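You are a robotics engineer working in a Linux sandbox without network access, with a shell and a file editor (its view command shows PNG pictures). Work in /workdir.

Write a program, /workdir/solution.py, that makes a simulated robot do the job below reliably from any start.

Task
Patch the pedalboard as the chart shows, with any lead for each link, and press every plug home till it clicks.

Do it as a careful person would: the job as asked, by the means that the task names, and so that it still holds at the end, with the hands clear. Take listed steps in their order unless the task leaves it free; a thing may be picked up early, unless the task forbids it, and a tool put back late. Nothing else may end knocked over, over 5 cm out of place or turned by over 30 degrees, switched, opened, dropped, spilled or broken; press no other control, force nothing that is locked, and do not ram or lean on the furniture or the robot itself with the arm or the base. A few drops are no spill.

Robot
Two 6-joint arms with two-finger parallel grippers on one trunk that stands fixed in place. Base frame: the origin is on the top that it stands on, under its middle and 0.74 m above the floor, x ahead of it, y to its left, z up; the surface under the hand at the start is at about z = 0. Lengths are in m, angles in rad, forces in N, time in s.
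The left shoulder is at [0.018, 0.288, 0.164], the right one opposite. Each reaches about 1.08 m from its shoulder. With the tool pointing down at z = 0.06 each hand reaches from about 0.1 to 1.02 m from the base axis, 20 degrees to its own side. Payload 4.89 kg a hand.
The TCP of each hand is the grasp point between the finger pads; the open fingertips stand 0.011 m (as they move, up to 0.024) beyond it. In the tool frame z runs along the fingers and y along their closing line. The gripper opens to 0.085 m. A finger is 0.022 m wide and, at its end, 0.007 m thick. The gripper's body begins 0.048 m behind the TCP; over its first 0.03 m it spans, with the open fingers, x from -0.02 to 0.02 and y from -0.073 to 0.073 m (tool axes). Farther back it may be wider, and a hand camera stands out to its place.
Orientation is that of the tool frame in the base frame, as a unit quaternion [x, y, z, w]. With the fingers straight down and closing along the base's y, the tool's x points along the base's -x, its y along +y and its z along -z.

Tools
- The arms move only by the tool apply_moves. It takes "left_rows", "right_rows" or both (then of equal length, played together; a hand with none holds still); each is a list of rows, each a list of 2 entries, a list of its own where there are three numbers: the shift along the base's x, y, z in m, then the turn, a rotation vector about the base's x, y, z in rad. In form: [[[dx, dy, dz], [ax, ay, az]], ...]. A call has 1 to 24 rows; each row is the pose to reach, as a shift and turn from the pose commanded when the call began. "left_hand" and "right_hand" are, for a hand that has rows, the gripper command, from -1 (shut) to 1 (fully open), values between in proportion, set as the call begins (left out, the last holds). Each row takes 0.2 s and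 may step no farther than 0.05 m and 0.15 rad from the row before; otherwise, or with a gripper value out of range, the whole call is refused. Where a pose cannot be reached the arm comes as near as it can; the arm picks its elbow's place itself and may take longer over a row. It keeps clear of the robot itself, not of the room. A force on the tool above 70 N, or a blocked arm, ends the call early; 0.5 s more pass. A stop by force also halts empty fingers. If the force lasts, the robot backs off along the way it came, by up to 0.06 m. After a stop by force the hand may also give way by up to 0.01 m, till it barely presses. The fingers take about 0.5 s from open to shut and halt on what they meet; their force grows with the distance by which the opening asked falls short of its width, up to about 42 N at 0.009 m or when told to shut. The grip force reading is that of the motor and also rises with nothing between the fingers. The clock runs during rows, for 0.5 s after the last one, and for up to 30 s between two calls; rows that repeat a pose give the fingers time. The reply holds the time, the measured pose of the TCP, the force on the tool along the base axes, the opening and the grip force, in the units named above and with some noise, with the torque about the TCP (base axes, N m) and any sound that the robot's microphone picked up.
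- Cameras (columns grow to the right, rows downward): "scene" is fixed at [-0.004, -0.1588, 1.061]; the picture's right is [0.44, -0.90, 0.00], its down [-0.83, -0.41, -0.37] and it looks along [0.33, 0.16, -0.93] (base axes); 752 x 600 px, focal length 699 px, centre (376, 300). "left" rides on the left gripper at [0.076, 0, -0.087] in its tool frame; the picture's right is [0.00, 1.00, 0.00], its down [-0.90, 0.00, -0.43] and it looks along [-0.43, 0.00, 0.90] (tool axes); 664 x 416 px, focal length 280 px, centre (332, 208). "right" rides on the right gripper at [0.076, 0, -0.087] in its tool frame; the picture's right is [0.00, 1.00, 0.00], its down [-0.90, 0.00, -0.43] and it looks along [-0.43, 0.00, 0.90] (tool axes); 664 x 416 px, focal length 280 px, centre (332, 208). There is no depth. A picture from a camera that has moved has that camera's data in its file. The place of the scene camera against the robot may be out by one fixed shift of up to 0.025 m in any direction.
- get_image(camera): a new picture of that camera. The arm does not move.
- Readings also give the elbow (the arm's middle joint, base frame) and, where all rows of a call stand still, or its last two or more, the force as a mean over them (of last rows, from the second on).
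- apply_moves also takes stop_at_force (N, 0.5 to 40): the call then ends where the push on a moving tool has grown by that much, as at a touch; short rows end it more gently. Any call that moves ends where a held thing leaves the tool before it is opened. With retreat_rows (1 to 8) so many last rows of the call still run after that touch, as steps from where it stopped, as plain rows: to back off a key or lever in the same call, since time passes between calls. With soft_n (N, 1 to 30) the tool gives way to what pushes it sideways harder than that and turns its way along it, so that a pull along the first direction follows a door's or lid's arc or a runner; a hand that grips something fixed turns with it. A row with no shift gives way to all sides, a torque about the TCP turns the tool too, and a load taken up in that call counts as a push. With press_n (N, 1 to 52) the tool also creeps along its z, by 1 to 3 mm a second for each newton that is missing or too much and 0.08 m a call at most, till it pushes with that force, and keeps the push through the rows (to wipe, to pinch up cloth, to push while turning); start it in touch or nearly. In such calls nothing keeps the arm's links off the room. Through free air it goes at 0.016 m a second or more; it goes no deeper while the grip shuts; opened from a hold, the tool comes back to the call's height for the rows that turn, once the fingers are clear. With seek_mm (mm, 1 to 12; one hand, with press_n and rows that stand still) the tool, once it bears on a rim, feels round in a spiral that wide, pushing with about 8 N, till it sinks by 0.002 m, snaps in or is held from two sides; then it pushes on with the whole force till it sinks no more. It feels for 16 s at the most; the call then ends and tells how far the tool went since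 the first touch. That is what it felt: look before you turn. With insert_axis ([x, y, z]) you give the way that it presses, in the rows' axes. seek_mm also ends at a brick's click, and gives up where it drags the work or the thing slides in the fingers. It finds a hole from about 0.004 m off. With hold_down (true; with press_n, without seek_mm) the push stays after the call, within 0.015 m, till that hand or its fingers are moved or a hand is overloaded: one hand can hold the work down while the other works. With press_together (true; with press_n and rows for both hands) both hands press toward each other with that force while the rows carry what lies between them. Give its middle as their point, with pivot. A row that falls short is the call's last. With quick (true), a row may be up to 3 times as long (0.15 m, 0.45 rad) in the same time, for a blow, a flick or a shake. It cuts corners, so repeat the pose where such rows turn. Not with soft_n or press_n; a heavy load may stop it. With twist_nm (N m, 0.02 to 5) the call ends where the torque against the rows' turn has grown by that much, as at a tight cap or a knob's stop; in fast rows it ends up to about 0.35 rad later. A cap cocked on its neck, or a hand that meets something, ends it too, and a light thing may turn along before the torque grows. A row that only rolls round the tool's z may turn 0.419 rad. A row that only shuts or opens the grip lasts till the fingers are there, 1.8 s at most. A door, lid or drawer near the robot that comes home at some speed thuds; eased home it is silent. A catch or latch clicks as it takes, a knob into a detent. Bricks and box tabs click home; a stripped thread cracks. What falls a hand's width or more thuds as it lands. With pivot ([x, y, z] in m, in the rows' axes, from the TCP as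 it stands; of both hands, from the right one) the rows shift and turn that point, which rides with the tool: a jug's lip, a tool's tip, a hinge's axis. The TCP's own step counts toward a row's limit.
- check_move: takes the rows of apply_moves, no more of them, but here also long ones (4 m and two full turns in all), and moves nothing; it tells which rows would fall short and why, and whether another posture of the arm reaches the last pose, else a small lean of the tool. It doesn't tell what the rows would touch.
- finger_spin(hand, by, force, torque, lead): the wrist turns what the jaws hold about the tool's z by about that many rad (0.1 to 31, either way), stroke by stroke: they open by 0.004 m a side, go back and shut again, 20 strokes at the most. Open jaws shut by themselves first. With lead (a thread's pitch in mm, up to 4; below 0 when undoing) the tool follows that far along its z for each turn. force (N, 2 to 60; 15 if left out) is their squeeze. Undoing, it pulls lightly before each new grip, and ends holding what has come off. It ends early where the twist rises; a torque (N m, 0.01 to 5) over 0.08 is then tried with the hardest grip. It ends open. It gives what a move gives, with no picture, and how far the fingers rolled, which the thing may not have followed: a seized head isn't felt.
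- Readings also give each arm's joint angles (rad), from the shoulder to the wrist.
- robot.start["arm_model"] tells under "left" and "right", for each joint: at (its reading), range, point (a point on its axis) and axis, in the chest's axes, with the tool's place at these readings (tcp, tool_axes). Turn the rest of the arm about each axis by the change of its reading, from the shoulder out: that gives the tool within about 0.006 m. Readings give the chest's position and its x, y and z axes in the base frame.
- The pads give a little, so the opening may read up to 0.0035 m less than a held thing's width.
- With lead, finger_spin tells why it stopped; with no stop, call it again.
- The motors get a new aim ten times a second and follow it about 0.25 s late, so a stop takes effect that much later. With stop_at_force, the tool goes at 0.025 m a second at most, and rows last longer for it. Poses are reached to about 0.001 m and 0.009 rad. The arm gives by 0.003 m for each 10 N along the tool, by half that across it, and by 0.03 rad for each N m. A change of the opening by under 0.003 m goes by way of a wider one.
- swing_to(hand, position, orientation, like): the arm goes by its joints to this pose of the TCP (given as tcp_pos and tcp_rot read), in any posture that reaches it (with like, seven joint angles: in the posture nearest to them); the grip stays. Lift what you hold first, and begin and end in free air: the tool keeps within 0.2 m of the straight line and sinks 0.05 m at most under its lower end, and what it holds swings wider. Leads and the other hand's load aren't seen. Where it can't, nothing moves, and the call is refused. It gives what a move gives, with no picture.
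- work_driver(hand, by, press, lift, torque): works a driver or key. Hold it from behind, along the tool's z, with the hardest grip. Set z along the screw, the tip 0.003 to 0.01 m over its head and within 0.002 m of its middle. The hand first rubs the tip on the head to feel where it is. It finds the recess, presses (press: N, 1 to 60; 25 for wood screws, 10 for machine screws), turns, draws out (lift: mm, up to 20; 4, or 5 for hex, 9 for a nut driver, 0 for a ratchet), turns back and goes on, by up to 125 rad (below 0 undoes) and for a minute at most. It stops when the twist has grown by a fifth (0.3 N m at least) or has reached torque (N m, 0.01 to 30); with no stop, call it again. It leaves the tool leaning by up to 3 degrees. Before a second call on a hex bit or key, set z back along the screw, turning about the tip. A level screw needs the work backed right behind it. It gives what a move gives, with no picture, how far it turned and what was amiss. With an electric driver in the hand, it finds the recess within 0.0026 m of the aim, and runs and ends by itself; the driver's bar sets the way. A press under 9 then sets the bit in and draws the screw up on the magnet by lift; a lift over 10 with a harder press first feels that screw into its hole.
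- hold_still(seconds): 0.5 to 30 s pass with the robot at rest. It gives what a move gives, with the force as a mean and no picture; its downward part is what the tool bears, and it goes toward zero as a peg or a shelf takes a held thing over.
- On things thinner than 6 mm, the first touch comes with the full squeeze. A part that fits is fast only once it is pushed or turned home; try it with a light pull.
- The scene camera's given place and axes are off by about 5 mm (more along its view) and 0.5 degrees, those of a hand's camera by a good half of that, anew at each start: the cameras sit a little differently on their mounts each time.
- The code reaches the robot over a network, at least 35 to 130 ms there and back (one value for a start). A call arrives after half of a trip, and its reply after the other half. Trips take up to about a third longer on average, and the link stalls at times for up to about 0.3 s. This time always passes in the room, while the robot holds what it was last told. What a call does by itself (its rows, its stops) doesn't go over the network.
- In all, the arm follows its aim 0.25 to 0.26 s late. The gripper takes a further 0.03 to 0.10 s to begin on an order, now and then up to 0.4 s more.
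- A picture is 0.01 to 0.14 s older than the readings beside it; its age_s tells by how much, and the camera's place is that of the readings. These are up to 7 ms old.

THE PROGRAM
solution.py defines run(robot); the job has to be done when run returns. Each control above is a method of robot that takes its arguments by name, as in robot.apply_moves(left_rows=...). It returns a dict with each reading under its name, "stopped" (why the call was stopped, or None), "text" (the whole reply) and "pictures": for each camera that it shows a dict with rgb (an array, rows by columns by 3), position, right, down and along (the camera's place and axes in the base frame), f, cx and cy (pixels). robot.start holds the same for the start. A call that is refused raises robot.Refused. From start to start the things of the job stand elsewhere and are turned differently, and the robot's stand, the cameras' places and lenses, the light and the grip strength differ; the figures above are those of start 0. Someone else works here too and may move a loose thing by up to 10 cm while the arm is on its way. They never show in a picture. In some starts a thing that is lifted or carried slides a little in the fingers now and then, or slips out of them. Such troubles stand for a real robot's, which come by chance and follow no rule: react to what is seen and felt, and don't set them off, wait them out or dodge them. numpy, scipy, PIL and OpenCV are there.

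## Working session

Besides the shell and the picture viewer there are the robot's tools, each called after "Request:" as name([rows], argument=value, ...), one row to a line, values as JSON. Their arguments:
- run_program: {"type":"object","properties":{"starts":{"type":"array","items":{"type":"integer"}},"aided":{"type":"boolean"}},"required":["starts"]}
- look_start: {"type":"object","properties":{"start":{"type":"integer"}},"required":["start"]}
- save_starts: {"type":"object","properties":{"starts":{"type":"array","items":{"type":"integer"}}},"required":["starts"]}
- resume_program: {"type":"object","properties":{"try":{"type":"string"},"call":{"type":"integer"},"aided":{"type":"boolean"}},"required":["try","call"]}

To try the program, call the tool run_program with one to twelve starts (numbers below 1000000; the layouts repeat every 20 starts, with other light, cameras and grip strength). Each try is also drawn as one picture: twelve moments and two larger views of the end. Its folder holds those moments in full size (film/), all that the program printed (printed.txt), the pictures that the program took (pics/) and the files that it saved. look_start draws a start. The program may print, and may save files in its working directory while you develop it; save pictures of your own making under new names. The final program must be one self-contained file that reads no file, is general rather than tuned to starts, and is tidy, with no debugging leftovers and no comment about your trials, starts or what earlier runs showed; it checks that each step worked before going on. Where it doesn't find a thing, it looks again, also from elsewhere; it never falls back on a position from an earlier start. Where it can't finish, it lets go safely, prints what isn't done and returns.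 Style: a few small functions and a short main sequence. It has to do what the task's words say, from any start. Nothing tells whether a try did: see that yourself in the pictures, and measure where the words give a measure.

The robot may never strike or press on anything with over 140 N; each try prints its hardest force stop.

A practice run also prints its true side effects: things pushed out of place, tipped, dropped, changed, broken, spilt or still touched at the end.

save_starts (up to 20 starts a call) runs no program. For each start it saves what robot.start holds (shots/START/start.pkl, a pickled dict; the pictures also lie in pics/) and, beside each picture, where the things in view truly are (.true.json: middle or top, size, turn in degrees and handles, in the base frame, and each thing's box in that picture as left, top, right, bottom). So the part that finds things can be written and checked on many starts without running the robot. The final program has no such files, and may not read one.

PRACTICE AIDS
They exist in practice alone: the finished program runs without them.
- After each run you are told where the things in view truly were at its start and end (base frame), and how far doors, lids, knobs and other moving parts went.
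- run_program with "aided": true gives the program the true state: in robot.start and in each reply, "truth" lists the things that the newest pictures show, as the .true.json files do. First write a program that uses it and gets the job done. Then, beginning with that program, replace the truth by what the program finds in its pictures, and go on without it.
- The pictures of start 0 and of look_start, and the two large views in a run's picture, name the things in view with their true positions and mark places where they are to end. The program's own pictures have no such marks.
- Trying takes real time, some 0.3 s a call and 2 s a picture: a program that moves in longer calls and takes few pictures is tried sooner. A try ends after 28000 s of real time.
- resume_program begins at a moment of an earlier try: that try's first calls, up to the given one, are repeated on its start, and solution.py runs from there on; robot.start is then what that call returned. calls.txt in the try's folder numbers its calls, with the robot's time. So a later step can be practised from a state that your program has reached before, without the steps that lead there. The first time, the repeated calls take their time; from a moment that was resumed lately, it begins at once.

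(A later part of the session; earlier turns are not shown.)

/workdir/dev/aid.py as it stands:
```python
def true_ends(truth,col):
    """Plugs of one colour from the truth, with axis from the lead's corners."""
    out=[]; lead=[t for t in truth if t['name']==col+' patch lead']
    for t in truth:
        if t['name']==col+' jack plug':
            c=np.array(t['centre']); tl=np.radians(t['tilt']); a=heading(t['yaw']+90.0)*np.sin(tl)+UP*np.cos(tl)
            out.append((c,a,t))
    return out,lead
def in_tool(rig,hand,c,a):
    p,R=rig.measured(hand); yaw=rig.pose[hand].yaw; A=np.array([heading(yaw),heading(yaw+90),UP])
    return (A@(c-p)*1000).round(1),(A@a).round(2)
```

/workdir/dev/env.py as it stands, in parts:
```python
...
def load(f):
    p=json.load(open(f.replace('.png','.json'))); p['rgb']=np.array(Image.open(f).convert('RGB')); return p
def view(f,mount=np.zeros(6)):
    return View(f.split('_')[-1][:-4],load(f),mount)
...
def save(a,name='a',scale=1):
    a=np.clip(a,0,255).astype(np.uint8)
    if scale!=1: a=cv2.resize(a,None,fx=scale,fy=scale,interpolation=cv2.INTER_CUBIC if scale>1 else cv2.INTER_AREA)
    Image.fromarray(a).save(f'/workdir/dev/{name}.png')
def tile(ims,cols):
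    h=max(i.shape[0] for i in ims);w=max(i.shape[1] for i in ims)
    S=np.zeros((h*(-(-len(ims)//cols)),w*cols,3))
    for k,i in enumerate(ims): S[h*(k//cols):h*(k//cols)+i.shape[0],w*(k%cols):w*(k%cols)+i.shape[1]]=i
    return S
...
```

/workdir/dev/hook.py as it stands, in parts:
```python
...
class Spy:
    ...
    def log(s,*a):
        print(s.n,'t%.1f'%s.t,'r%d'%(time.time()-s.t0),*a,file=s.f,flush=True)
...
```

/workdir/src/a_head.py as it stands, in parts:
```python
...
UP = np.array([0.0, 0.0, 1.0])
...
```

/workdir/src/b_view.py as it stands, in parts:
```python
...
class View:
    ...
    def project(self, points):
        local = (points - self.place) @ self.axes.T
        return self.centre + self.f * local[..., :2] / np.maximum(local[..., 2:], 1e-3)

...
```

```bash
cd /workdir; cat > dev/lg.py <<'E'
import sys,re
f=sys.argv[1]; pat=sys.argv[2] if len(sys.argv)>2 else '.'; w=int(sys.argv[3]) if len(sys.argv)>3 else 150
lo,hi=(map(int,sys.argv[4].split('-')) if len(sys.argv)>4 else (0,1e9))
for l in open(f'/workdir/runs/{f}/log.txt'):
    if not l[0].isdigit(): continue
    if re.search(pat,l) and lo<=int(l.split()[0])<=hi:
        l=re.sub(r"apply_moves |np\.float64|array|_rows'|'|r\d+ ",'',l.rstrip()); l=re.sub(r'\s+',' ',l); print(l[:w])
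E
python dev/lg.py 018_start8 '    (lean|held|near|home)|grip|hole|stopped|short|heard' 175; python dev/lg.py 018_start0 . 420 82-90
```

```text
46 t60.0 lean l [ 2. -0.1 -18.3] [ 0.03 -0.01 1. ] 2 [ 0.257 -0.0033 0.28 ]
48 t62.1 held l [ 4.2 0.1 -18.4] [ 0.03 -0.01 1. ] 2 [ 0.2569 -0.0063 0.28 ]
58 t74.7 lean r [ 15.9 0.6 -19.8] [0.27 0.05 0.96] 16 [0.2505 0.0304 0.2857]
61 t77.5 lean r [ 0.3 -1. -18.2] [0.24 0.03 0.97] 14 [0.2517 0.0252 0.2847]
64 t79.8 lean r [ 2.2 0.4 -16.8] [0.25 0.04 0.97] 15 [0.2516 0.0223 0.2847]
66 t81.9 held r [ 1. 0.4 -16.7] [0.24 0.04 0.97] 14 [0.2516 0.0211 0.2847]
72 t87.0 grip Grip(offset=([ 0.0063, -0.0001, 0.0179]), lean=(34.94746975292112))
77 t89.6 grip Grip(offset=([0.0098, 0.0012, 0.0136]), lean=(54.08395429281222))
80 t94.0 hole [-0.0307 -0.2038 -0. ]
83 t96.1 near l [ 5.5 -0.2 -17.6] [ 0.07 -0.01 1. ] 4 [0.4716 0.2437 0.114 ]
84 t97.8 {left: 5, stop_at_force: 10} stopped in row 4 (left hand): the force on the tool changed by as much as was asked; the commanded pose now lies on the rows line, as far
85 t100.4 {left: 10, stop_at_force: 28} [heard: snap] | l [0.467 0.2452 0.0979] F[-0.5, -2.2, 22.2] g0.0138
86 t100.4 home l [ 4.3 -0. -17.9] [ 0.02 -0. 1. ] 1 [0.4711 0.2439 0.08 ]
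87 t100.4 hole [ 0.3938 0.0003 -0. ]
90 t102.6 near r [ 6.6 1. -19.8] [0.38 0.07 0.92] 23 [0.4494 0.0559 0.1103]
91 t104.2 {right: 5, stop_at_force: 10} stopped in row 4 (right hand): the force on the tool changed by as much as was asked; the commanded pose now lies on the rows line, as 
93 t106.8 home r [ 17.8 0.9 -16.6] [0.76 0.08 0.64] 50 [0.4628 0.0561 0.0798]
118 t144.5 lean r [ -1.2 -14.1 -19.5] [ 0.07 -0.02 1. ] 4 [0.2591 0.0026 0.276 ]
121 t147.6 lean r [ -4.7 -11.9 -16.4] [ 0.02 -0. 1. ] 1 [ 0.271 -0.0068 0.277 ]
124 t150.7 lean r [ -4.4 -12.5 -15.9] [ 0.03 -0.01 1. ] 2 [ 0.2831 -0.0157 0.279 ]
128 t155.8 held r [ -2.5 -0.8 -12.7] [ 0.03 -0.01 1. ] 2 [ 0.2841 -0.0227 0.284 ]
138 t168.3 lean l [ 10.5 0.6 -19.6] [0.24 0.05 0.97] 14 [ 0.2485 -0.0241 0.2877]
141 t170.8 lean l [ 2.6 -1.3 -18. ] [0.22 0.04 0.97] 13 [ 0.2473 -0.022 0.2868]
143 t172.9 held l [ 3.7 -0. -18.6] [0.22 0.04 0.97] 13 [ 0.2484 -0.023 0.2858]
149 t177.9 grip Grip(offset=([ 0.0087, -0.0004, 0.0093]), lean=(34.91933351466186))
154 t180.4 grip Grip(offset=([0.0089, 0.0005, 0.0166]), lean=(47.284384587944096))
157 t184.5 hole [-0.9442 0.0486 -0. ]
160 t186.6 near l [ 9.2 0.8 -18.3] [0.37 0.06 0.93] 22 [0.4693 0.2106 0.1133]
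161 t188.3 {left: 5, stop_at_force: 10} stopped in row 5 (left hand): the force on the tool changed by as much as was asked; the commanded pose now lies on the rows line, as f
162 t189.8 {left: 9, stop_at_force: 28} stopped in row 4 (left hand): the force on the tool changed by as much as was asked; the commanded pose now lies on the rows line, as f
163 t189.8 home l [ 11. 0. -17.4] [0.45 0.08 0.89] 27 [0.4701 0.2095 0.106 ]
164 t189.8 hole [ 0.1597 0.0213 -0. ]
167 t192.0 near r [ -1.7 -0.2 -12.9] [ 0.05 -0.01 1. ] 3 [0.4425 0.0129 0.113 ]
169 t195.7 {right: 7, stop_at_force: 28} [heard: snap] | r [0.4449 0.0119 0.093 ] F[1.3, -4.4, 18.6] g0.0137
170 t195.7 home r [ -1.7 0.2 -13. ] [ 0.02 -0. 1. ] 1 [0.4432 0.012 0.08 ]
176 t205.4 {left: 8, right: 8} [heard: thud] | l [0.3601 0.3018 0.4549] F[0.3, 1.0, -0.5] g0.0853 | r [ 0.3609 -0.3013 0.4483] F[-0.9, -0.4, -0.3] g0.0850
195 t234.7 lean l [ 5.2 0.2 -18.3] [ 0.03 -0.01 1. ] 2 [ 0.2539 -0.0103 0.272 ]
197 t236.8 held l [ 7.3 0.1 -18.2] [ 0.05 -0.02 1. ] 3 [ 0.2538 -0.0124 0.272 ]
207 t249.5 lean r [ 7.1 3. -19.7] [0.27 0.07 0.96] 16 [0.2504 0.0204 0.2817]
209 t251.6 held r [ 3.8 0.8 -19.6] [0.24 0.05 0.97] 14 [0.2526 0.0171 0.2817]
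215 t256.6 grip Grip(offset=([0.0039, 0.0003, 0.0183]), lean=(33.99789197610382))
220 t258.9 grip Grip(offset=([0.0086, 0.0003, 0.0182]), lean=(46.89133368734138))
223 t263.0 hole [ 0.1314 0.0234 -0. ]
226 t265.1 near l [ 8. -0.2 -18.4] [ 0.03 -0.02 1. ] 2 [0.4622 0.1658 0.113 ]
228 t268.8 {left: 7, stop_at_force: 28} [heard: snap] | l [0.4548 0.1684 0.0979] F[-0.5, 0.0, 21.5] g0.0137
229 t268.8 home l [ 7.7 -0.3 -17.9] [ 0.01 -0.01 1. ] 1 [0.4621 0.1659 0.08 ]
230 t268.8 hole [ 0.4402 -0.0537 -0. ]
233 t271.0 near r [ 12.1 0.9 -19.8] [0.46 0.08 0.88] 28 [ 0.4431 -0.02 0.1119]
234 t272.9 {right: 5, stop_at_force: 10} stopped in row 5 (right hand): the force on the tool changed by as much as was asked; the commanded pose now lies on the rows line, as
236 t275.3 home r [ 20.7 0.4 -19.4] [0.92 0.07 0.37] 68 [ 0.4513 -0.021 0.0764]
262 t317.0 lean r [ -0.3 15.8 -19.1] [0.09 0.02 1. ] 5 [0.2369 0.0088 0.274 ]
265 t320.0 lean r [ -3.3 16. -17.3] [0.07 0.01 1. ] 4 [ 0.2209 -0.0004 0.274 ]
268 t323.3 lean r [ -4.2 18.4 -14.5] [0.07 0.01 1. ] 4 [ 0.2029 -0.0094 0.277 ]
272 t328.6 held r [ -2.7 0.3 -11.5] [0.03 0.01 1. ] 2 [ 0.203 -0.0167 0.283 ]
282 t341.0 lean l [ 12.1 -2.5 -19. ] [ 0.24 -0.1 0.97] 15 [ 0.2541 -0.0252 0.2887]
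285 t343.5 lean l [ 5.4 0.5 -19.4] [ 0.23 -0.08 0.97] 14 [ 0.2543 -0.0251 0.2867]
287 t345.6 held l [ 5.1 -0.2 -19.2] [ 0.2 -0.05 0.98] 12 [ 0.2535 -0.0248 0.2868]
293 t350.7 grip Grip(offset=([0.0084, 0.0007, 0.0083]), lean=(35.110401334976444))
298 t353.2 grip Grip(offset=([ 0.0077, -0.0003, 0.018 ]), lean=(49.51475356448206))
301 t357.0 hole [ 0.0852 -0.1491 -0. ]
304 t359.2 near l [ 12.3 -1.1 -18. ] [ 0.41 -0.1 0.91] 25 [0.4603 0.1311 0.1132]
305 t361.1 {left: 5, stop_at_force: 10} stopped in row 5 (left hand): the force on the tool changed by as much as was asked; the commanded pose now lies on the rows line, as f
306 t362.6 {left: 9, stop_at_force: 28} stopped in row 5 (left hand): the force on the tool changed by as much as was asked; the commanded pose now lies on the rows line, as f
307 t362.6 home l [ 15.2 -1.1 -16.9] [ 0.64 -0.13 0.75] 41 [0.4622 0.1311 0.1048]
308 t362.6 hole [ 0.0712 0.0748 -0. ]
311 t364.8 near r [ -1.3 0.3 -11.9] [0.07 0.01 1. ] 4 [ 0.4336 -0.0659 0.114 ]
312 t366.6 {right: 5, stop_at_force: 10} stopped in row 5 (right hand): the force on the tool changed by as much as was asked; the commanded pose now lies on the rows line, as
313 t369.2 {right: 10, stop_at_force: 28} [heard: snap] | r [ 0.4356 -0.0659 0.0924] F[-0.6, -3.4, 21.1] g0.0137
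314 t369.2 home r [ -2.4 0.1 -12.4] [0.02 0. 1. ] 1 [ 0.4332 -0.066 0.08 ]
321 t378.3 check_move {right: 3} ["right hand would fall short: row 3 (row 3: the arm would meet the robots body; short by 0.095 m and 0.0 rad; no clear posture reaches the la
322 t378.3 check_move {right: 3} ["right hand would fall short: row 3 (row 3: the arm would meet the robots body; short by 0.084 m and 0.0 rad; no clear posture reaches the la
323 t378.3 check_move {right: 3} ["right hand would fall short: row 3 (row 3: the arm would meet the robots body; short by 0.105 m and 0.0 rad; no clear posture reaches the la
343 t411.2 lean l [ 8.3 -2.3 -19.3] [ 0.05 -0.02 1. ] 3 [ 0.2578 -0.0284 0.309 ]
345 t413.3 held l [ 10.5 -0.4 -19.3] [ 0.06 -0.03 1. ] 4 [ 0.2597 -0.0306 0.309 ]
355 t425.4 lean r [ 26.4 -5.3 -19.8] [0.59 0.14 0.8 ] 37 [0.2528 0.0463 0.2942]
358 t428.9 lean r [ 5.5 -2.7 -22.3] [0.58 0.15 0.8 ] 37 [0.2557 0.0473 0.2892]
361 t431.2 lean r [ 6.4 0.8 -17.2] [0.58 0.18 0.8 ] 37 [0.2554 0.0492 0.2892]
363 t433.3 held r [ 6.4 1.3 -18.3] [0.59 0.14 0.8 ] 37 [0.2548 0.0493 0.2882]
369 t438.3 grip Grip(offset=([ 0.0014, -0.0008, 0.0223]), lean=(35.847215536484164))
374 t440.9 grip Grip(offset=([0.0079, 0.0013, 0.0174]), lean=(81.20379542192453))
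377 t444.6 hole [-0.0837 0.0061 -0. ]
380 t446.8 near l [ 12.6 -0.6 -19.3] [ 0.11 -0.06 0.99] 7 [0.4528 0.0892 0.1129]
381 t448.4 {left: 5, stop_at_force: 10} stopped in row 4 (left hand): the force on the tool changed by as much as was asked; the commanded pose now lies on the rows line, as f
382 t450.0 {left: 10, stop_at_force: 28} stopped in row 5 (left hand): the force on the tool changed by as much as was asked; the commanded pose now lies on the rows line, as 
383 t450.0 home l [ 13.5 0.3 -17.9] [ 0.12 -0.07 0.99] 8 [0.4529 0.0891 0.1099]
384 t450.0 hole None
385 t451.6 {right: 3} stopped in row 3 (right hand): the arm was blocked (forearm on something outside); the commanded pose is now the measured one [the right forearm leant on
82 t92.5 {left: 8, right: 8} | l [0.2656 0.2215 0.2604] F[-0.1, -0.2, -0.9] g0.0140 | r [0.2572 0.0281 0.2532] F[0.7, -0.6, 0.0] g0.0131
83 t93.3 {left: 4, right: 4} ["right hand out of reach, approached as far as the arm can: row 1 (row 1: the arm would meet the robots body; short by 0.026 m and 0.0 rad)"] | l [0.2668 0.2221 0.2338] F[-0.2, 0.1, -0.9] g0.0140 | r [0.2574 0.0286 0.2534] F[-0.3, -0.3, 0.0] g0.0131
```

```bash
cd /workdir; cat >> dev/env.py <<'E'
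exec(open('/workdir/dev/aid.py').read())
def shots(run,tags=None):
    d='/workdir/runs/'+run; P=pickle.load(open(d+'/pics.pkl','rb'))
    fs=[f for f in sorted(glob.glob(d+'/pics/*.png')) if '/000_' not in f][-len(P):]
    mounts=pickle.load(open(d+'/calib.pkl','rb'))[2] if os.path.exists(d+'/calib.pkl') else {}
    out=[]
    for p,f in zip(P,fs):
        assert f.endswith(p['cam']+'.png')
        t=p['tag']; t0=t[0] if isinstance(t,tuple) else t
        if tags is None or t0 in tags:
            p['file']=f; p['view']=view(f,mounts.get(p['cam'],np.zeros(6))); out.append(p)
    return out
def rgb(v): return np.exp(v.image)-15
def tcp(p,h): return np.array(p['read'][h+'_tcp_pos']),Rotation.from_quat(p['read'][h+'_tcp_rot'])
E
cat > dev/t11.py <<'E'
exec(open('/workdir/dev/env.py').read())
S=shots('018_start8',['side'])
save(tile([rgb(p['view']) for p in S[:4]],2))
ims=[]
for p in S:
    pos,R=tcp(p,p['tag'][1]); u,v=p['view'].project(pos-0.03*UP).astype(int)
    ims.append(cv2.resize(cv2.getRectSubPix(rgb(p['view']),(110,130),(int(u),int(v))),None,fx=2,fy=2,interpolation=cv2.INTER_CUBIC))
save(tile(ims[:18],6),'b')
E
python dev/t11.py; python dev/lg.py 018_start8 '    far' 90
```

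```text
41 t54.2 far l [ 78.8 9.6 -54.8] [ 0.03 -0.01 1. ] 2 [0.2599 0.0067 0.282 ]
42 t54.2 far l [ 81.8 4.6 -55.8] [ 0.03 -0.01 1. ] 2 [0.2549 0.0037 0.281 ]
53 t68.9 far r [ 92.7 -1.1 -49. ] [0.24 0.05 0.97] 14 [0.2515 0.0071 0.2887]
54 t68.9 far r [ 92.7 -1.1 -49. ] [0.24 0.05 0.97] 14 [0.2515 0.0071 0.2887]
113 t138.7 far r [ 92.6 -22.7 -60.2] [ 0.1 -0.02 0.99] 6 [0.2722 0.0079 0.277 ]
114 t138.7 far r [ 69.6 31.2 -57.2] [ 0.1 -0.03 0.99] 6 [ 0.2183 -0.0151 0.28 ]
133 t162.2 far l [ 92.1 -2.3 -46.3] [0.23 0.06 0.97] 14 [ 0.2476 -0.0061 0.2907]
134 t162.2 far l [ 92.1 -2.3 -46.3] [0.23 0.06 0.97] 14 [ 0.2476 -0.0061 0.2907]
190 t228.8 far l [ 94.4 8.4 -63.3] [ 0.08 -0.04 1. ] 5 [ 0.2586 -0.0097 0.273 ]
191 t228.8 far l [ 71.8 -4.3 -61.3] [ 0.02 -0.01 1. ] 1 [0.2459 0.0129 0.275 ]
202 t243.7 far r [ 91.7 -1.9 -54. ] [0.23 0.06 0.97] 14 [0.2524 0.0061 0.2837]
203 t243.7 far r [ 91.7 -1.9 -54. ] [0.23 0.06 0.97] 14 [0.2524 0.0061 0.2837]
257 t311.2 far r [ 93.7 23.2 -62.6] [0.09 0.02 1. ] 5 [0.2269 0.0088 0.275 ]
258 t311.2 far r [ 80.3 -29.5 -60.7] [0.15 0.04 0.99] 9 [ 0.2796 -0.0046 0.2769]
277 t335.2 far l [ 91.5 6.1 -45.1] [ 0.22 -0.09 0.97] 14 [ 0.2562 -0.006 0.2907]
278 t335.2 far l [ 91.5 6.1 -45.1] [ 0.22 -0.09 0.97] 14 [ 0.2562 -0.006 0.2907]
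338 t405.4 far l [ 96.5 10. -27.2] [ 0.06 -0.03 1. ] 4 [ 0.2597 -0.0125 0.311 ]
339 t405.4 far l [ 96.5 10. -27.2] [ 0.06 -0.03 1. ] 4 [ 0.2597 -0.0125 0.311 ]
350 t419.4 far r [ 97.1 2.5 -39.8] [0.53 0.25 0.81] 36 [0.2478 0.0128 0.2973]
351 t419.4 far r [ 97.1 2.5 -39.8] [0.53 0.25 0.81] 36 [0.2478 0.0128 0.2973]
```

View /workdir/dev/a.png

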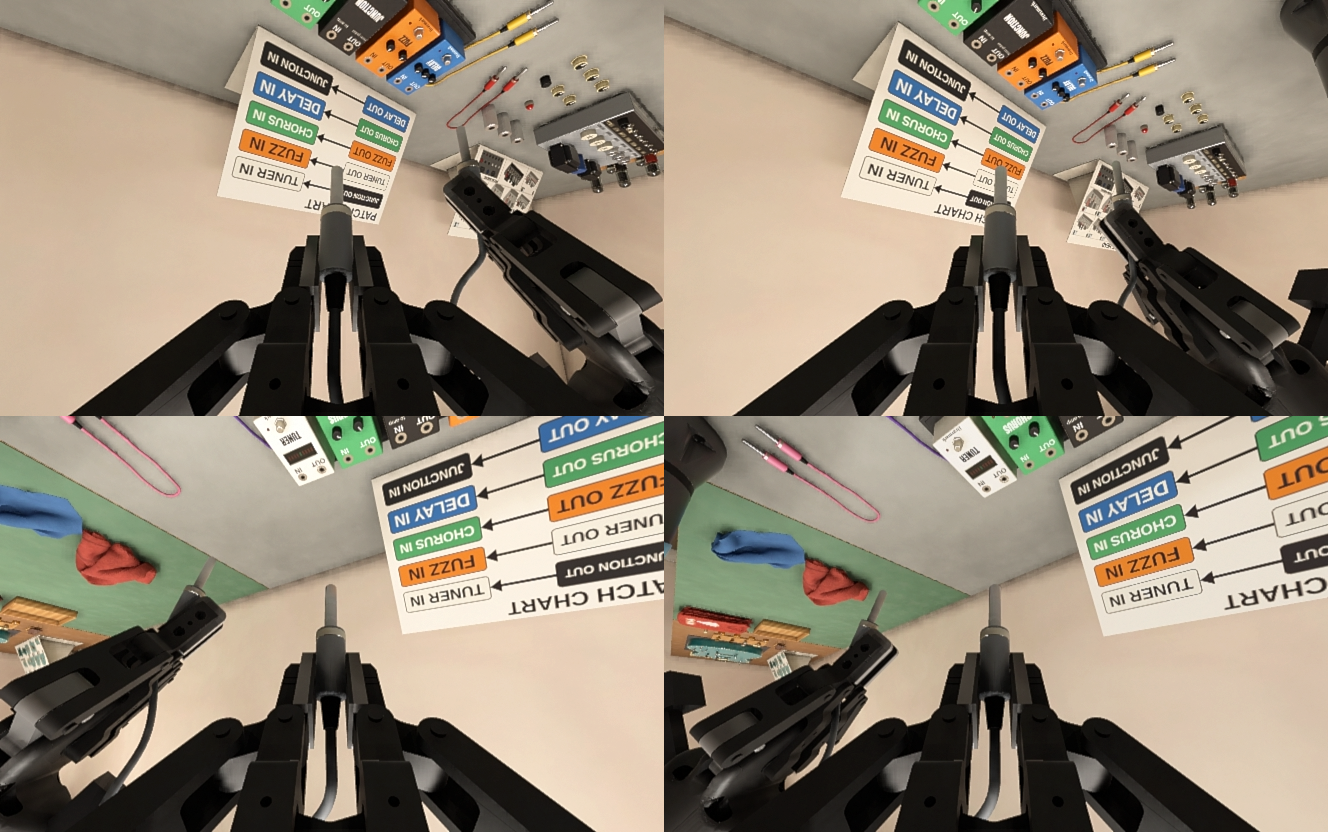

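View /workdir/dev/b.png

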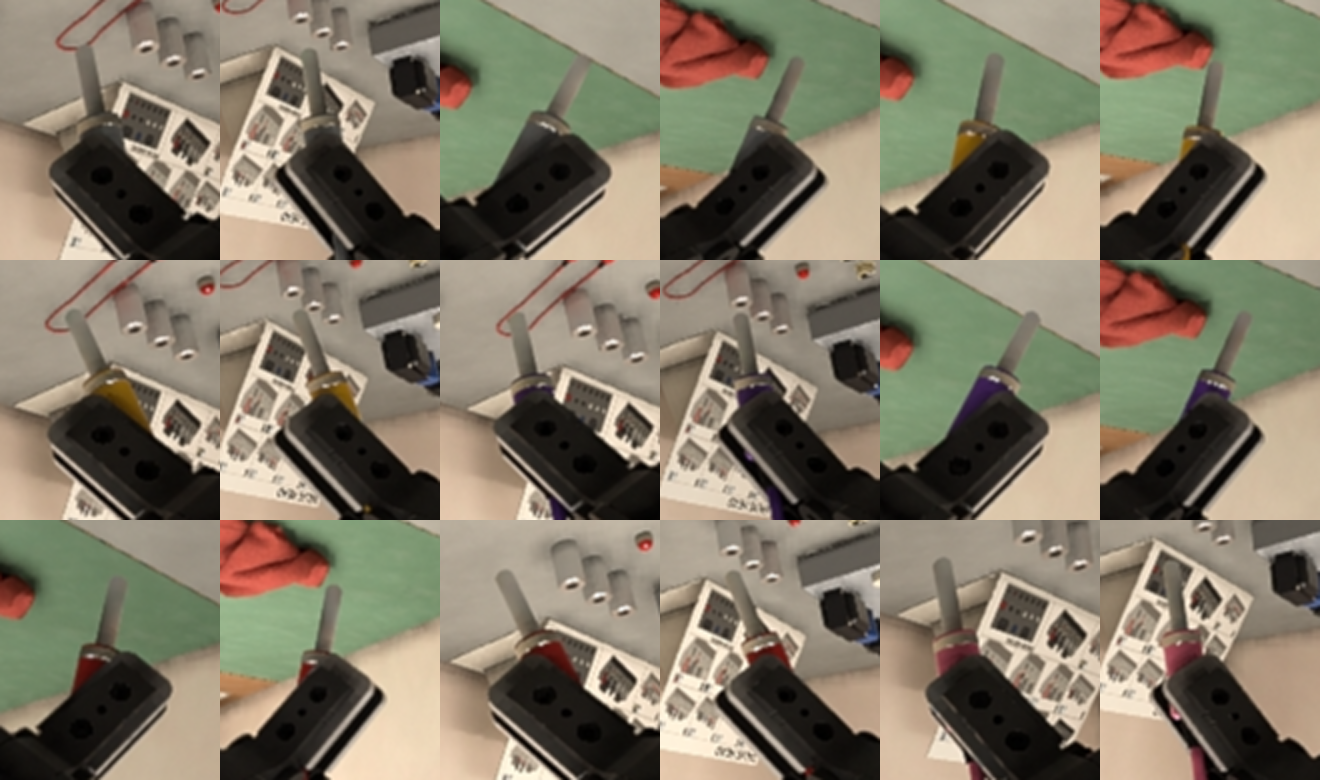

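```bash
cd /workdir; cat > dev/t11.py <<'E'
exec(open('/workdir/dev/env.py').read())
ims=[]
for tag in ('far','lean'):
    seen=set()
    for p in shots('018_start8',[tag])+shots('018_start0',[tag]):
        k=(p['tag'],p['file'][:26])
        if k in seen: continue
        seen.add(k)
        ims.append(rgb(p['view'])[130:400,255:410])
save(tile(ims,8))
E
python dev/t11.py
```

```text
(no output)
```

View /workdir/dev/a.png

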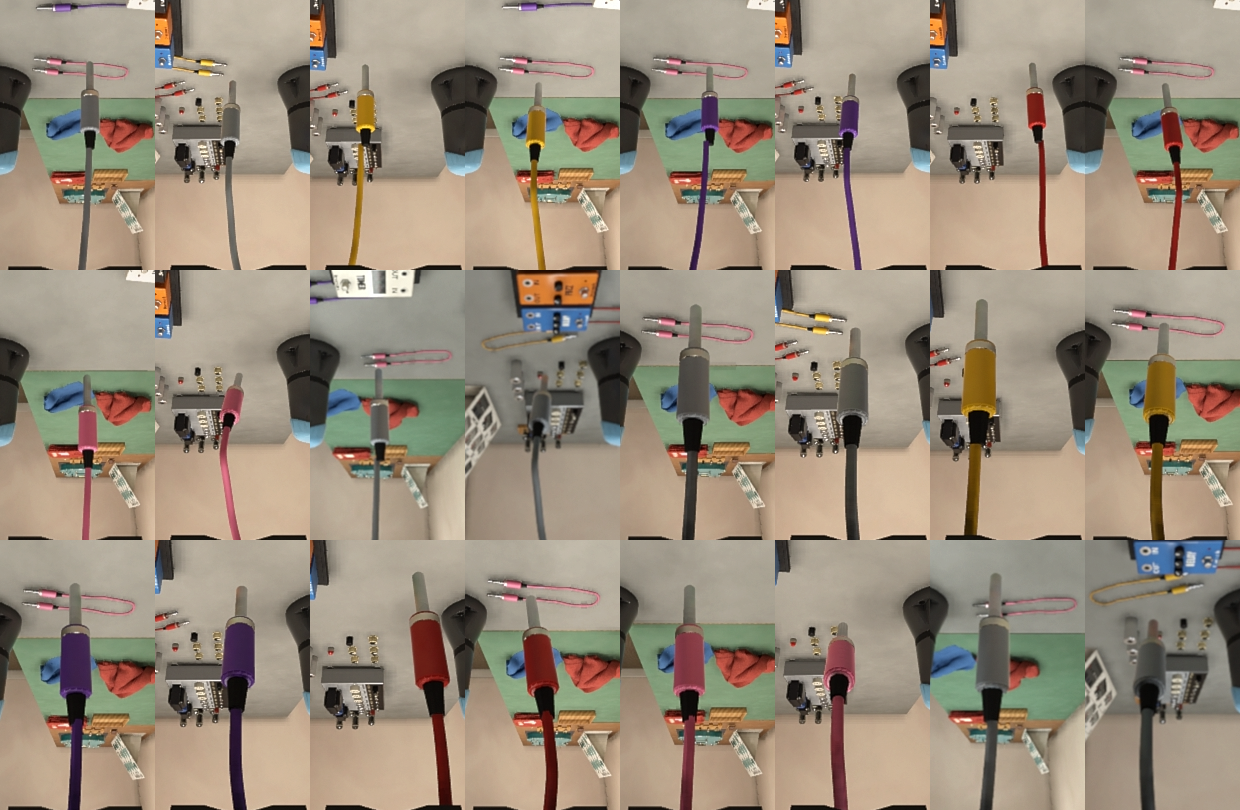

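```bash
cd /workdir && ls -la . src dev | head -100 && wc -l src/*.py dev/*.py && cat src/a_head.py src/b_view.py
```

```text
.:
total 68
drwxr-xr-x  9 agent agent  4096 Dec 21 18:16 .
drwxr-xr-x 22 root  root   4096 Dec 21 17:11 ..
drwxr-xr-x  2 agent agent  4096 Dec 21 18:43 __pycache__
drwxr-xr-x  2 agent agent  4096 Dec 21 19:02 dev
drwxr-xr-x  2 agent agent  4096 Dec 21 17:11 pics
drwxr-xr-x 43 agent agent  4096 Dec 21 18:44 runs
drwxr-xr-x 22 agent agent  4096 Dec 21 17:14 shots
-rw-r--r--  1 agent agent 32141 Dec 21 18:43 solution.py
drwxr-xr-x  2 agent agent  4096 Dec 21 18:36 src
drwxr-xr-x  3 agent agent  4096 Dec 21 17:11 start0

dev:
total 15864
drwxr-xr-x 2 agent agent    4096 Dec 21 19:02 .
drwxr-xr-x 9 agent agent    4096 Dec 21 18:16 ..
-rw-r--r-- 1 agent agent 1308212 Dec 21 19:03 a.png
-rw-r--r-- 1 agent agent     575 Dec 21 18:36 aid.py
-rw-r--r-- 1 agent agent 1067435 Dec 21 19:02 b.png
-rw-r--r-- 1 agent agent  855029 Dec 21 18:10 cands.pkl
-rw-r--r-- 1 agent agent     458 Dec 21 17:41 e1.py
-rw-r--r-- 1 agent agent     406 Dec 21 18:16 e2.py
-rw-r--r-- 1 agent agent    1789 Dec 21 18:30 e3.py
-rw-r--r-- 1 agent agent    2564 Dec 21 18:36 e4.py
-rw-r--r-- 1 agent agent     810 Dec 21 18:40 e5.py
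-rw-r--r-- 1 agent agent    5340 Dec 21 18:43 e6.py
-rw-r--r-- 1 agent agent    2449 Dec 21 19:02 env.py
-rw-r--r-- 1 agent agent  318729 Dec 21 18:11 feats.pkl
-rw-r--r-- 1 agent agent    1035 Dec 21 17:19 geo.py
-rw-r--r-- 1 agent agent    1520 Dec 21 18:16 hook.py
-rw-r--r-- 1 agent agent     448 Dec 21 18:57 lg.py
-rw-r--r-- 1 agent agent    3056 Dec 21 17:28 lib0.py
-rw-r--r-- 1 agent agent      97 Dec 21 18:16 mk.sh
-rw-r--r-- 1 agent agent   17042 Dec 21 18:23 plugs.pkl
-rw-r--r-- 1 agent agent     779 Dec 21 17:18 sheet.py
-rw-r--r-- 1 agent agent 2494355 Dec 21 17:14 sheet0.png
-rw-r--r-- 1 agent agent 2583210 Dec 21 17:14 sheet1.png
-rw-r--r-- 1 agent agent 2469446 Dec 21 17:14 sheet2.png
-rw-r--r-- 1 agent agent 2555334 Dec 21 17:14 sheet3.png
-rw-r--r-- 1 agent agent 2448439 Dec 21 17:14 sheet4.png
-rw-r--r-- 1 agent agent     418 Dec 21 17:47 t1.py
-rw-r--r-- 1 agent agent     644 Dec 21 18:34 t10.py
-rw-r--r-- 1 agent agent     313 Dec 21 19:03 t11.py
-rw-r--r-- 1 agent agent    1044 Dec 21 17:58 t2.py
-rw-r--r-- 1 agent agent     614 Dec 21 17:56 t3.py
-rw-r--r-- 1 agent agent     637 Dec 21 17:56 t4.py
-rw-r--r-- 1 agent agent    1249 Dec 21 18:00 t5.py
-rw-r--r-- 1 agent agent     416 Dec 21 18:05 t6.py
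-rw-r--r-- 1 agent agent    1858 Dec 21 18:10 t7.py
-rw-r--r-- 1 agent agent    1062 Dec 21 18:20 t8.py
-rw-r--r-- 1 agent agent     560 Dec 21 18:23 t9.py

src:
total 48
drwxr-xr-x 2 agent agent 4096 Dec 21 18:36 .
drwxr-xr-x 9 agent agent 4096 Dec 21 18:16 ..
-rw-r--r-- 1 agent agent 1842 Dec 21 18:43 a_head.py
-rw-r--r-- 1 agent agent    9 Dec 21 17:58 a_zdebug.py
-rw-r--r-- 1 agent agent 3547 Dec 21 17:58 b_view.py
-rw-r--r-- 1 agent agent 7205 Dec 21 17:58 c_board.py
-rw-r--r-- 1 agent agent 3655 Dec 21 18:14 d_plug.py
-rw-r--r-- 1 agent agent 4666 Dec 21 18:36 f_rig.py
-rw-r--r-- 1 agent agent  666 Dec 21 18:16 g_survey.py
-rw-r--r-- 1 agent agent 3116 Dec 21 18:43 h_skills.py
   68 src/a_head.py
    1 src/a_zdebug.py
   83 src/b_view.py
  145 src/c_board.py
   78 src/d_plug.py
  110 src/f_rig.py
   16 src/g_survey.py
   78 src/h_skills.py
   11 dev/aid.py
   13 dev/e1.py
   10 dev/e2.py
   31 dev/e3.py
   47 dev/e4.py
   19 dev/e5.py
   87 dev/e6.py
   50 dev/env.py
   18 dev/geo.py
   26 dev/hook.py
    7 dev/lg.py
   58 dev/lib0.py
   16 dev/sheet.py
    8 dev/t1.py
   10 dev/t10.py
   10 dev/t11.py
   13 dev/t2.py
   12 dev/t3.py
   12 dev/t4.py
   24 dev/t5.py
    9 dev/t6.py
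   32 dev/t7.py
   15 dev/t8.py
   13 dev/t9.py
 1130 total
"""Patch the pedalboard as its chart shows.

For each link, one hand lifts a lead by a plug, and the hands take the two
plugs in turn as they hang tip down. Each hand's camera then measures how the
other hand holds its plug, and both plugs are pressed home till they click.
"""
import itertools
from dataclasses import dataclass

import cv2
import numpy as np
from scipy.optimize import least_squares, linear_sum_assignment
from scipy.spatial.transform import Rotation

HANDS = ("left", "right")
SIDE = {"left": 1, "right": -1}
OTHER = {"left": "right", "right": "left"}
UP = np.array([0.0, 0.0, 1.0])
DOWN = Rotation.from_quat([0, 1, 0, 0])

# The board: five pedals in a row, each with OUT on its left and IN on its right.
PEDALS = 5
SOCKET_Z = 0.0635
SOCKET_ROW = np.array([0.078 * (2 - i) + 0.017 * s for i in range(PEDALS) for s in (1, -1)])


class Trouble(Exception):
    """A step did not work."""


def unit(v):
    return v / np.linalg.norm(v, axis=-1, keepdims=True)


def heading(yaw):
    """The level unit vector at this angle (degrees) from the base's x."""
    a = np.radians(yaw)
    return np.stack([np.cos(a), np.sin(a), np.zeros_like(a)], -1)


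def bearing(v):
    return np.degrees(np.arctan2(v[1], v[0]))


def wrap(angle):
    return (angle + 180) % 360 - 180


def grid(*ranges):
    """All combinations of the values, one to a row."""
    return np.stack(np.meshgrid(*ranges, indexing="ij"), -1).reshape(-1, len(ranges))


def span(half, step):
    return np.arange(-round(half / step), round(half / step) + 1) * step


OPEN = 0.085
SWAY_FILTER = np.convolve(np.ones(6), np.ones(6))  # a hanging lead sways to and fro in six rows


BASE = np.array([0.06, 0.42, 0.0])  # of the left arm
HANG_AT = np.array([0.25, 0.0, 0.28])
CATCH_LEAN = 33
TIP = 0.046  # from the middle of a plug's barrel to its tip
SHAFT = 0.030


# ---------------------------------------------------------------- pictures

class View:
    """A picture and the place of its camera, corrected for how the camera sits on its mount."""

    def __init__(self, camera, picture, mount=np.zeros(6)):
        self.camera = camera
        self.image = np.log(np.asarray(picture["rgb"], np.float32) + 15)
        self.f = picture["f"]
        self.centre = np.array([picture["cx"], picture["cy"]]) - 0.5
        self.told_place = np.array(picture["position"])
        self.told_axes = Rotation.from_matrix([picture[k] for k in ("right", "down", "along")]).as_matrix()
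        self.correct(mount)

    def correct(self, mount):
        self.place = self.told_place + mount[:3] @ self.told_axes
        self.axes = Rotation.from_rotvec(mount[3:]).as_matrix() @ self.told_axes

    def project(self, points):
        local = (points - self.place) @ self.axes.T
        return self.centre + self.f * local[..., :2] / np.maximum(local[..., 2:], 1e-3)

    def shows(self, points):
        """Which points lie in the picture and clear of the camera's own open fingers."""
        pixels = self.project(points)
        inside = np.all((pixels > 2) & (pixels < np.array(self.image.shape[1::-1]) - 3), -1)
        across, down = np.moveaxis((pixels - self.centre) / self.f, -1, 0)
        finger = (abs(across) > 0.35) & (down > np.maximum(0.14, 0.5 * abs(across) - 0.12)) | (down > 0.66)
        return inside & ~finger

    def colours(self, points):
        """The logarithms of the colours at which these points in space appear."""
        pixels = self.project(points).astype(np.float32)
        flat = pixels.reshape(-1, 2)
        padded = np.resize(flat, (-(-len(flat) // 1024), 1024, 2))
        found = cv2.remap(self.image, padded, None, cv2.INTER_LINEAR, borderMode=cv2.BORDER_REPLICATE)
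        return found.reshape(-1, 3)[:len(flat)].reshape(*pixels.shape[:-1], 3)


def level_patch(centre, half_x, half_y, step):
    """Points of a level grid, indexed by x and y."""
    xs, ys = span(half_x, step), span(half_y, step)
    return centre + grid(xs, ys, [0.0]).reshape(len(xs), len(ys), 3)


def disc_mean(image, radius):
    size = int(radius) + 1
    kernel = np.clip(radius + 0.5 - np.hypot(*np.mgrid[-size:size + 1, -size:size + 1]), 0, 1)
    return cv2.filter2D(image, -1, kernel / kernel.sum(), borderType=cv2.BORDER_REPLICATE)


def shifted(image, offset):
    """The image as read at an offset (rows, columns) from each pixel."""
    return np.roll(image, -np.round(offset[:2]).astype(int), (0, 1))


def dark_spots(view, points, step, inner, outer):
    """How much darker each point of a grid is than nearly all of a circle round it."""
    light = view.colours(points).mean(-1)
    smooth = disc_mean(light, 0.001 / step)
    circle = np.sort([shifted(smooth, heading(a) * outer / step) for a in range(0, 360, 30)], 0)
    return np.clip(circle[1] - disc_mean(light, inner / step), 0, None) * view.shows(points)


def climb(score, start, steps, rounds=4):
    """Maximise score(rows of parameters) near start, on ever finer grids."""
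    moves = grid(*[(0, -1, 1)] * len(start)) * steps
    for _ in range(rounds):
        for _ in range(8):
            scores = score(start + moves)
            start = start + moves[scores.argmax()]
            if scores.argmax() == 0:
                break
        moves = moves / 2
    return start, scores.max()


def softly(x, half):
    """Rises from 0 toward 1, and is a half at x = half."""
    x = np.maximum(x, 0)
    return x / (x + half)
```

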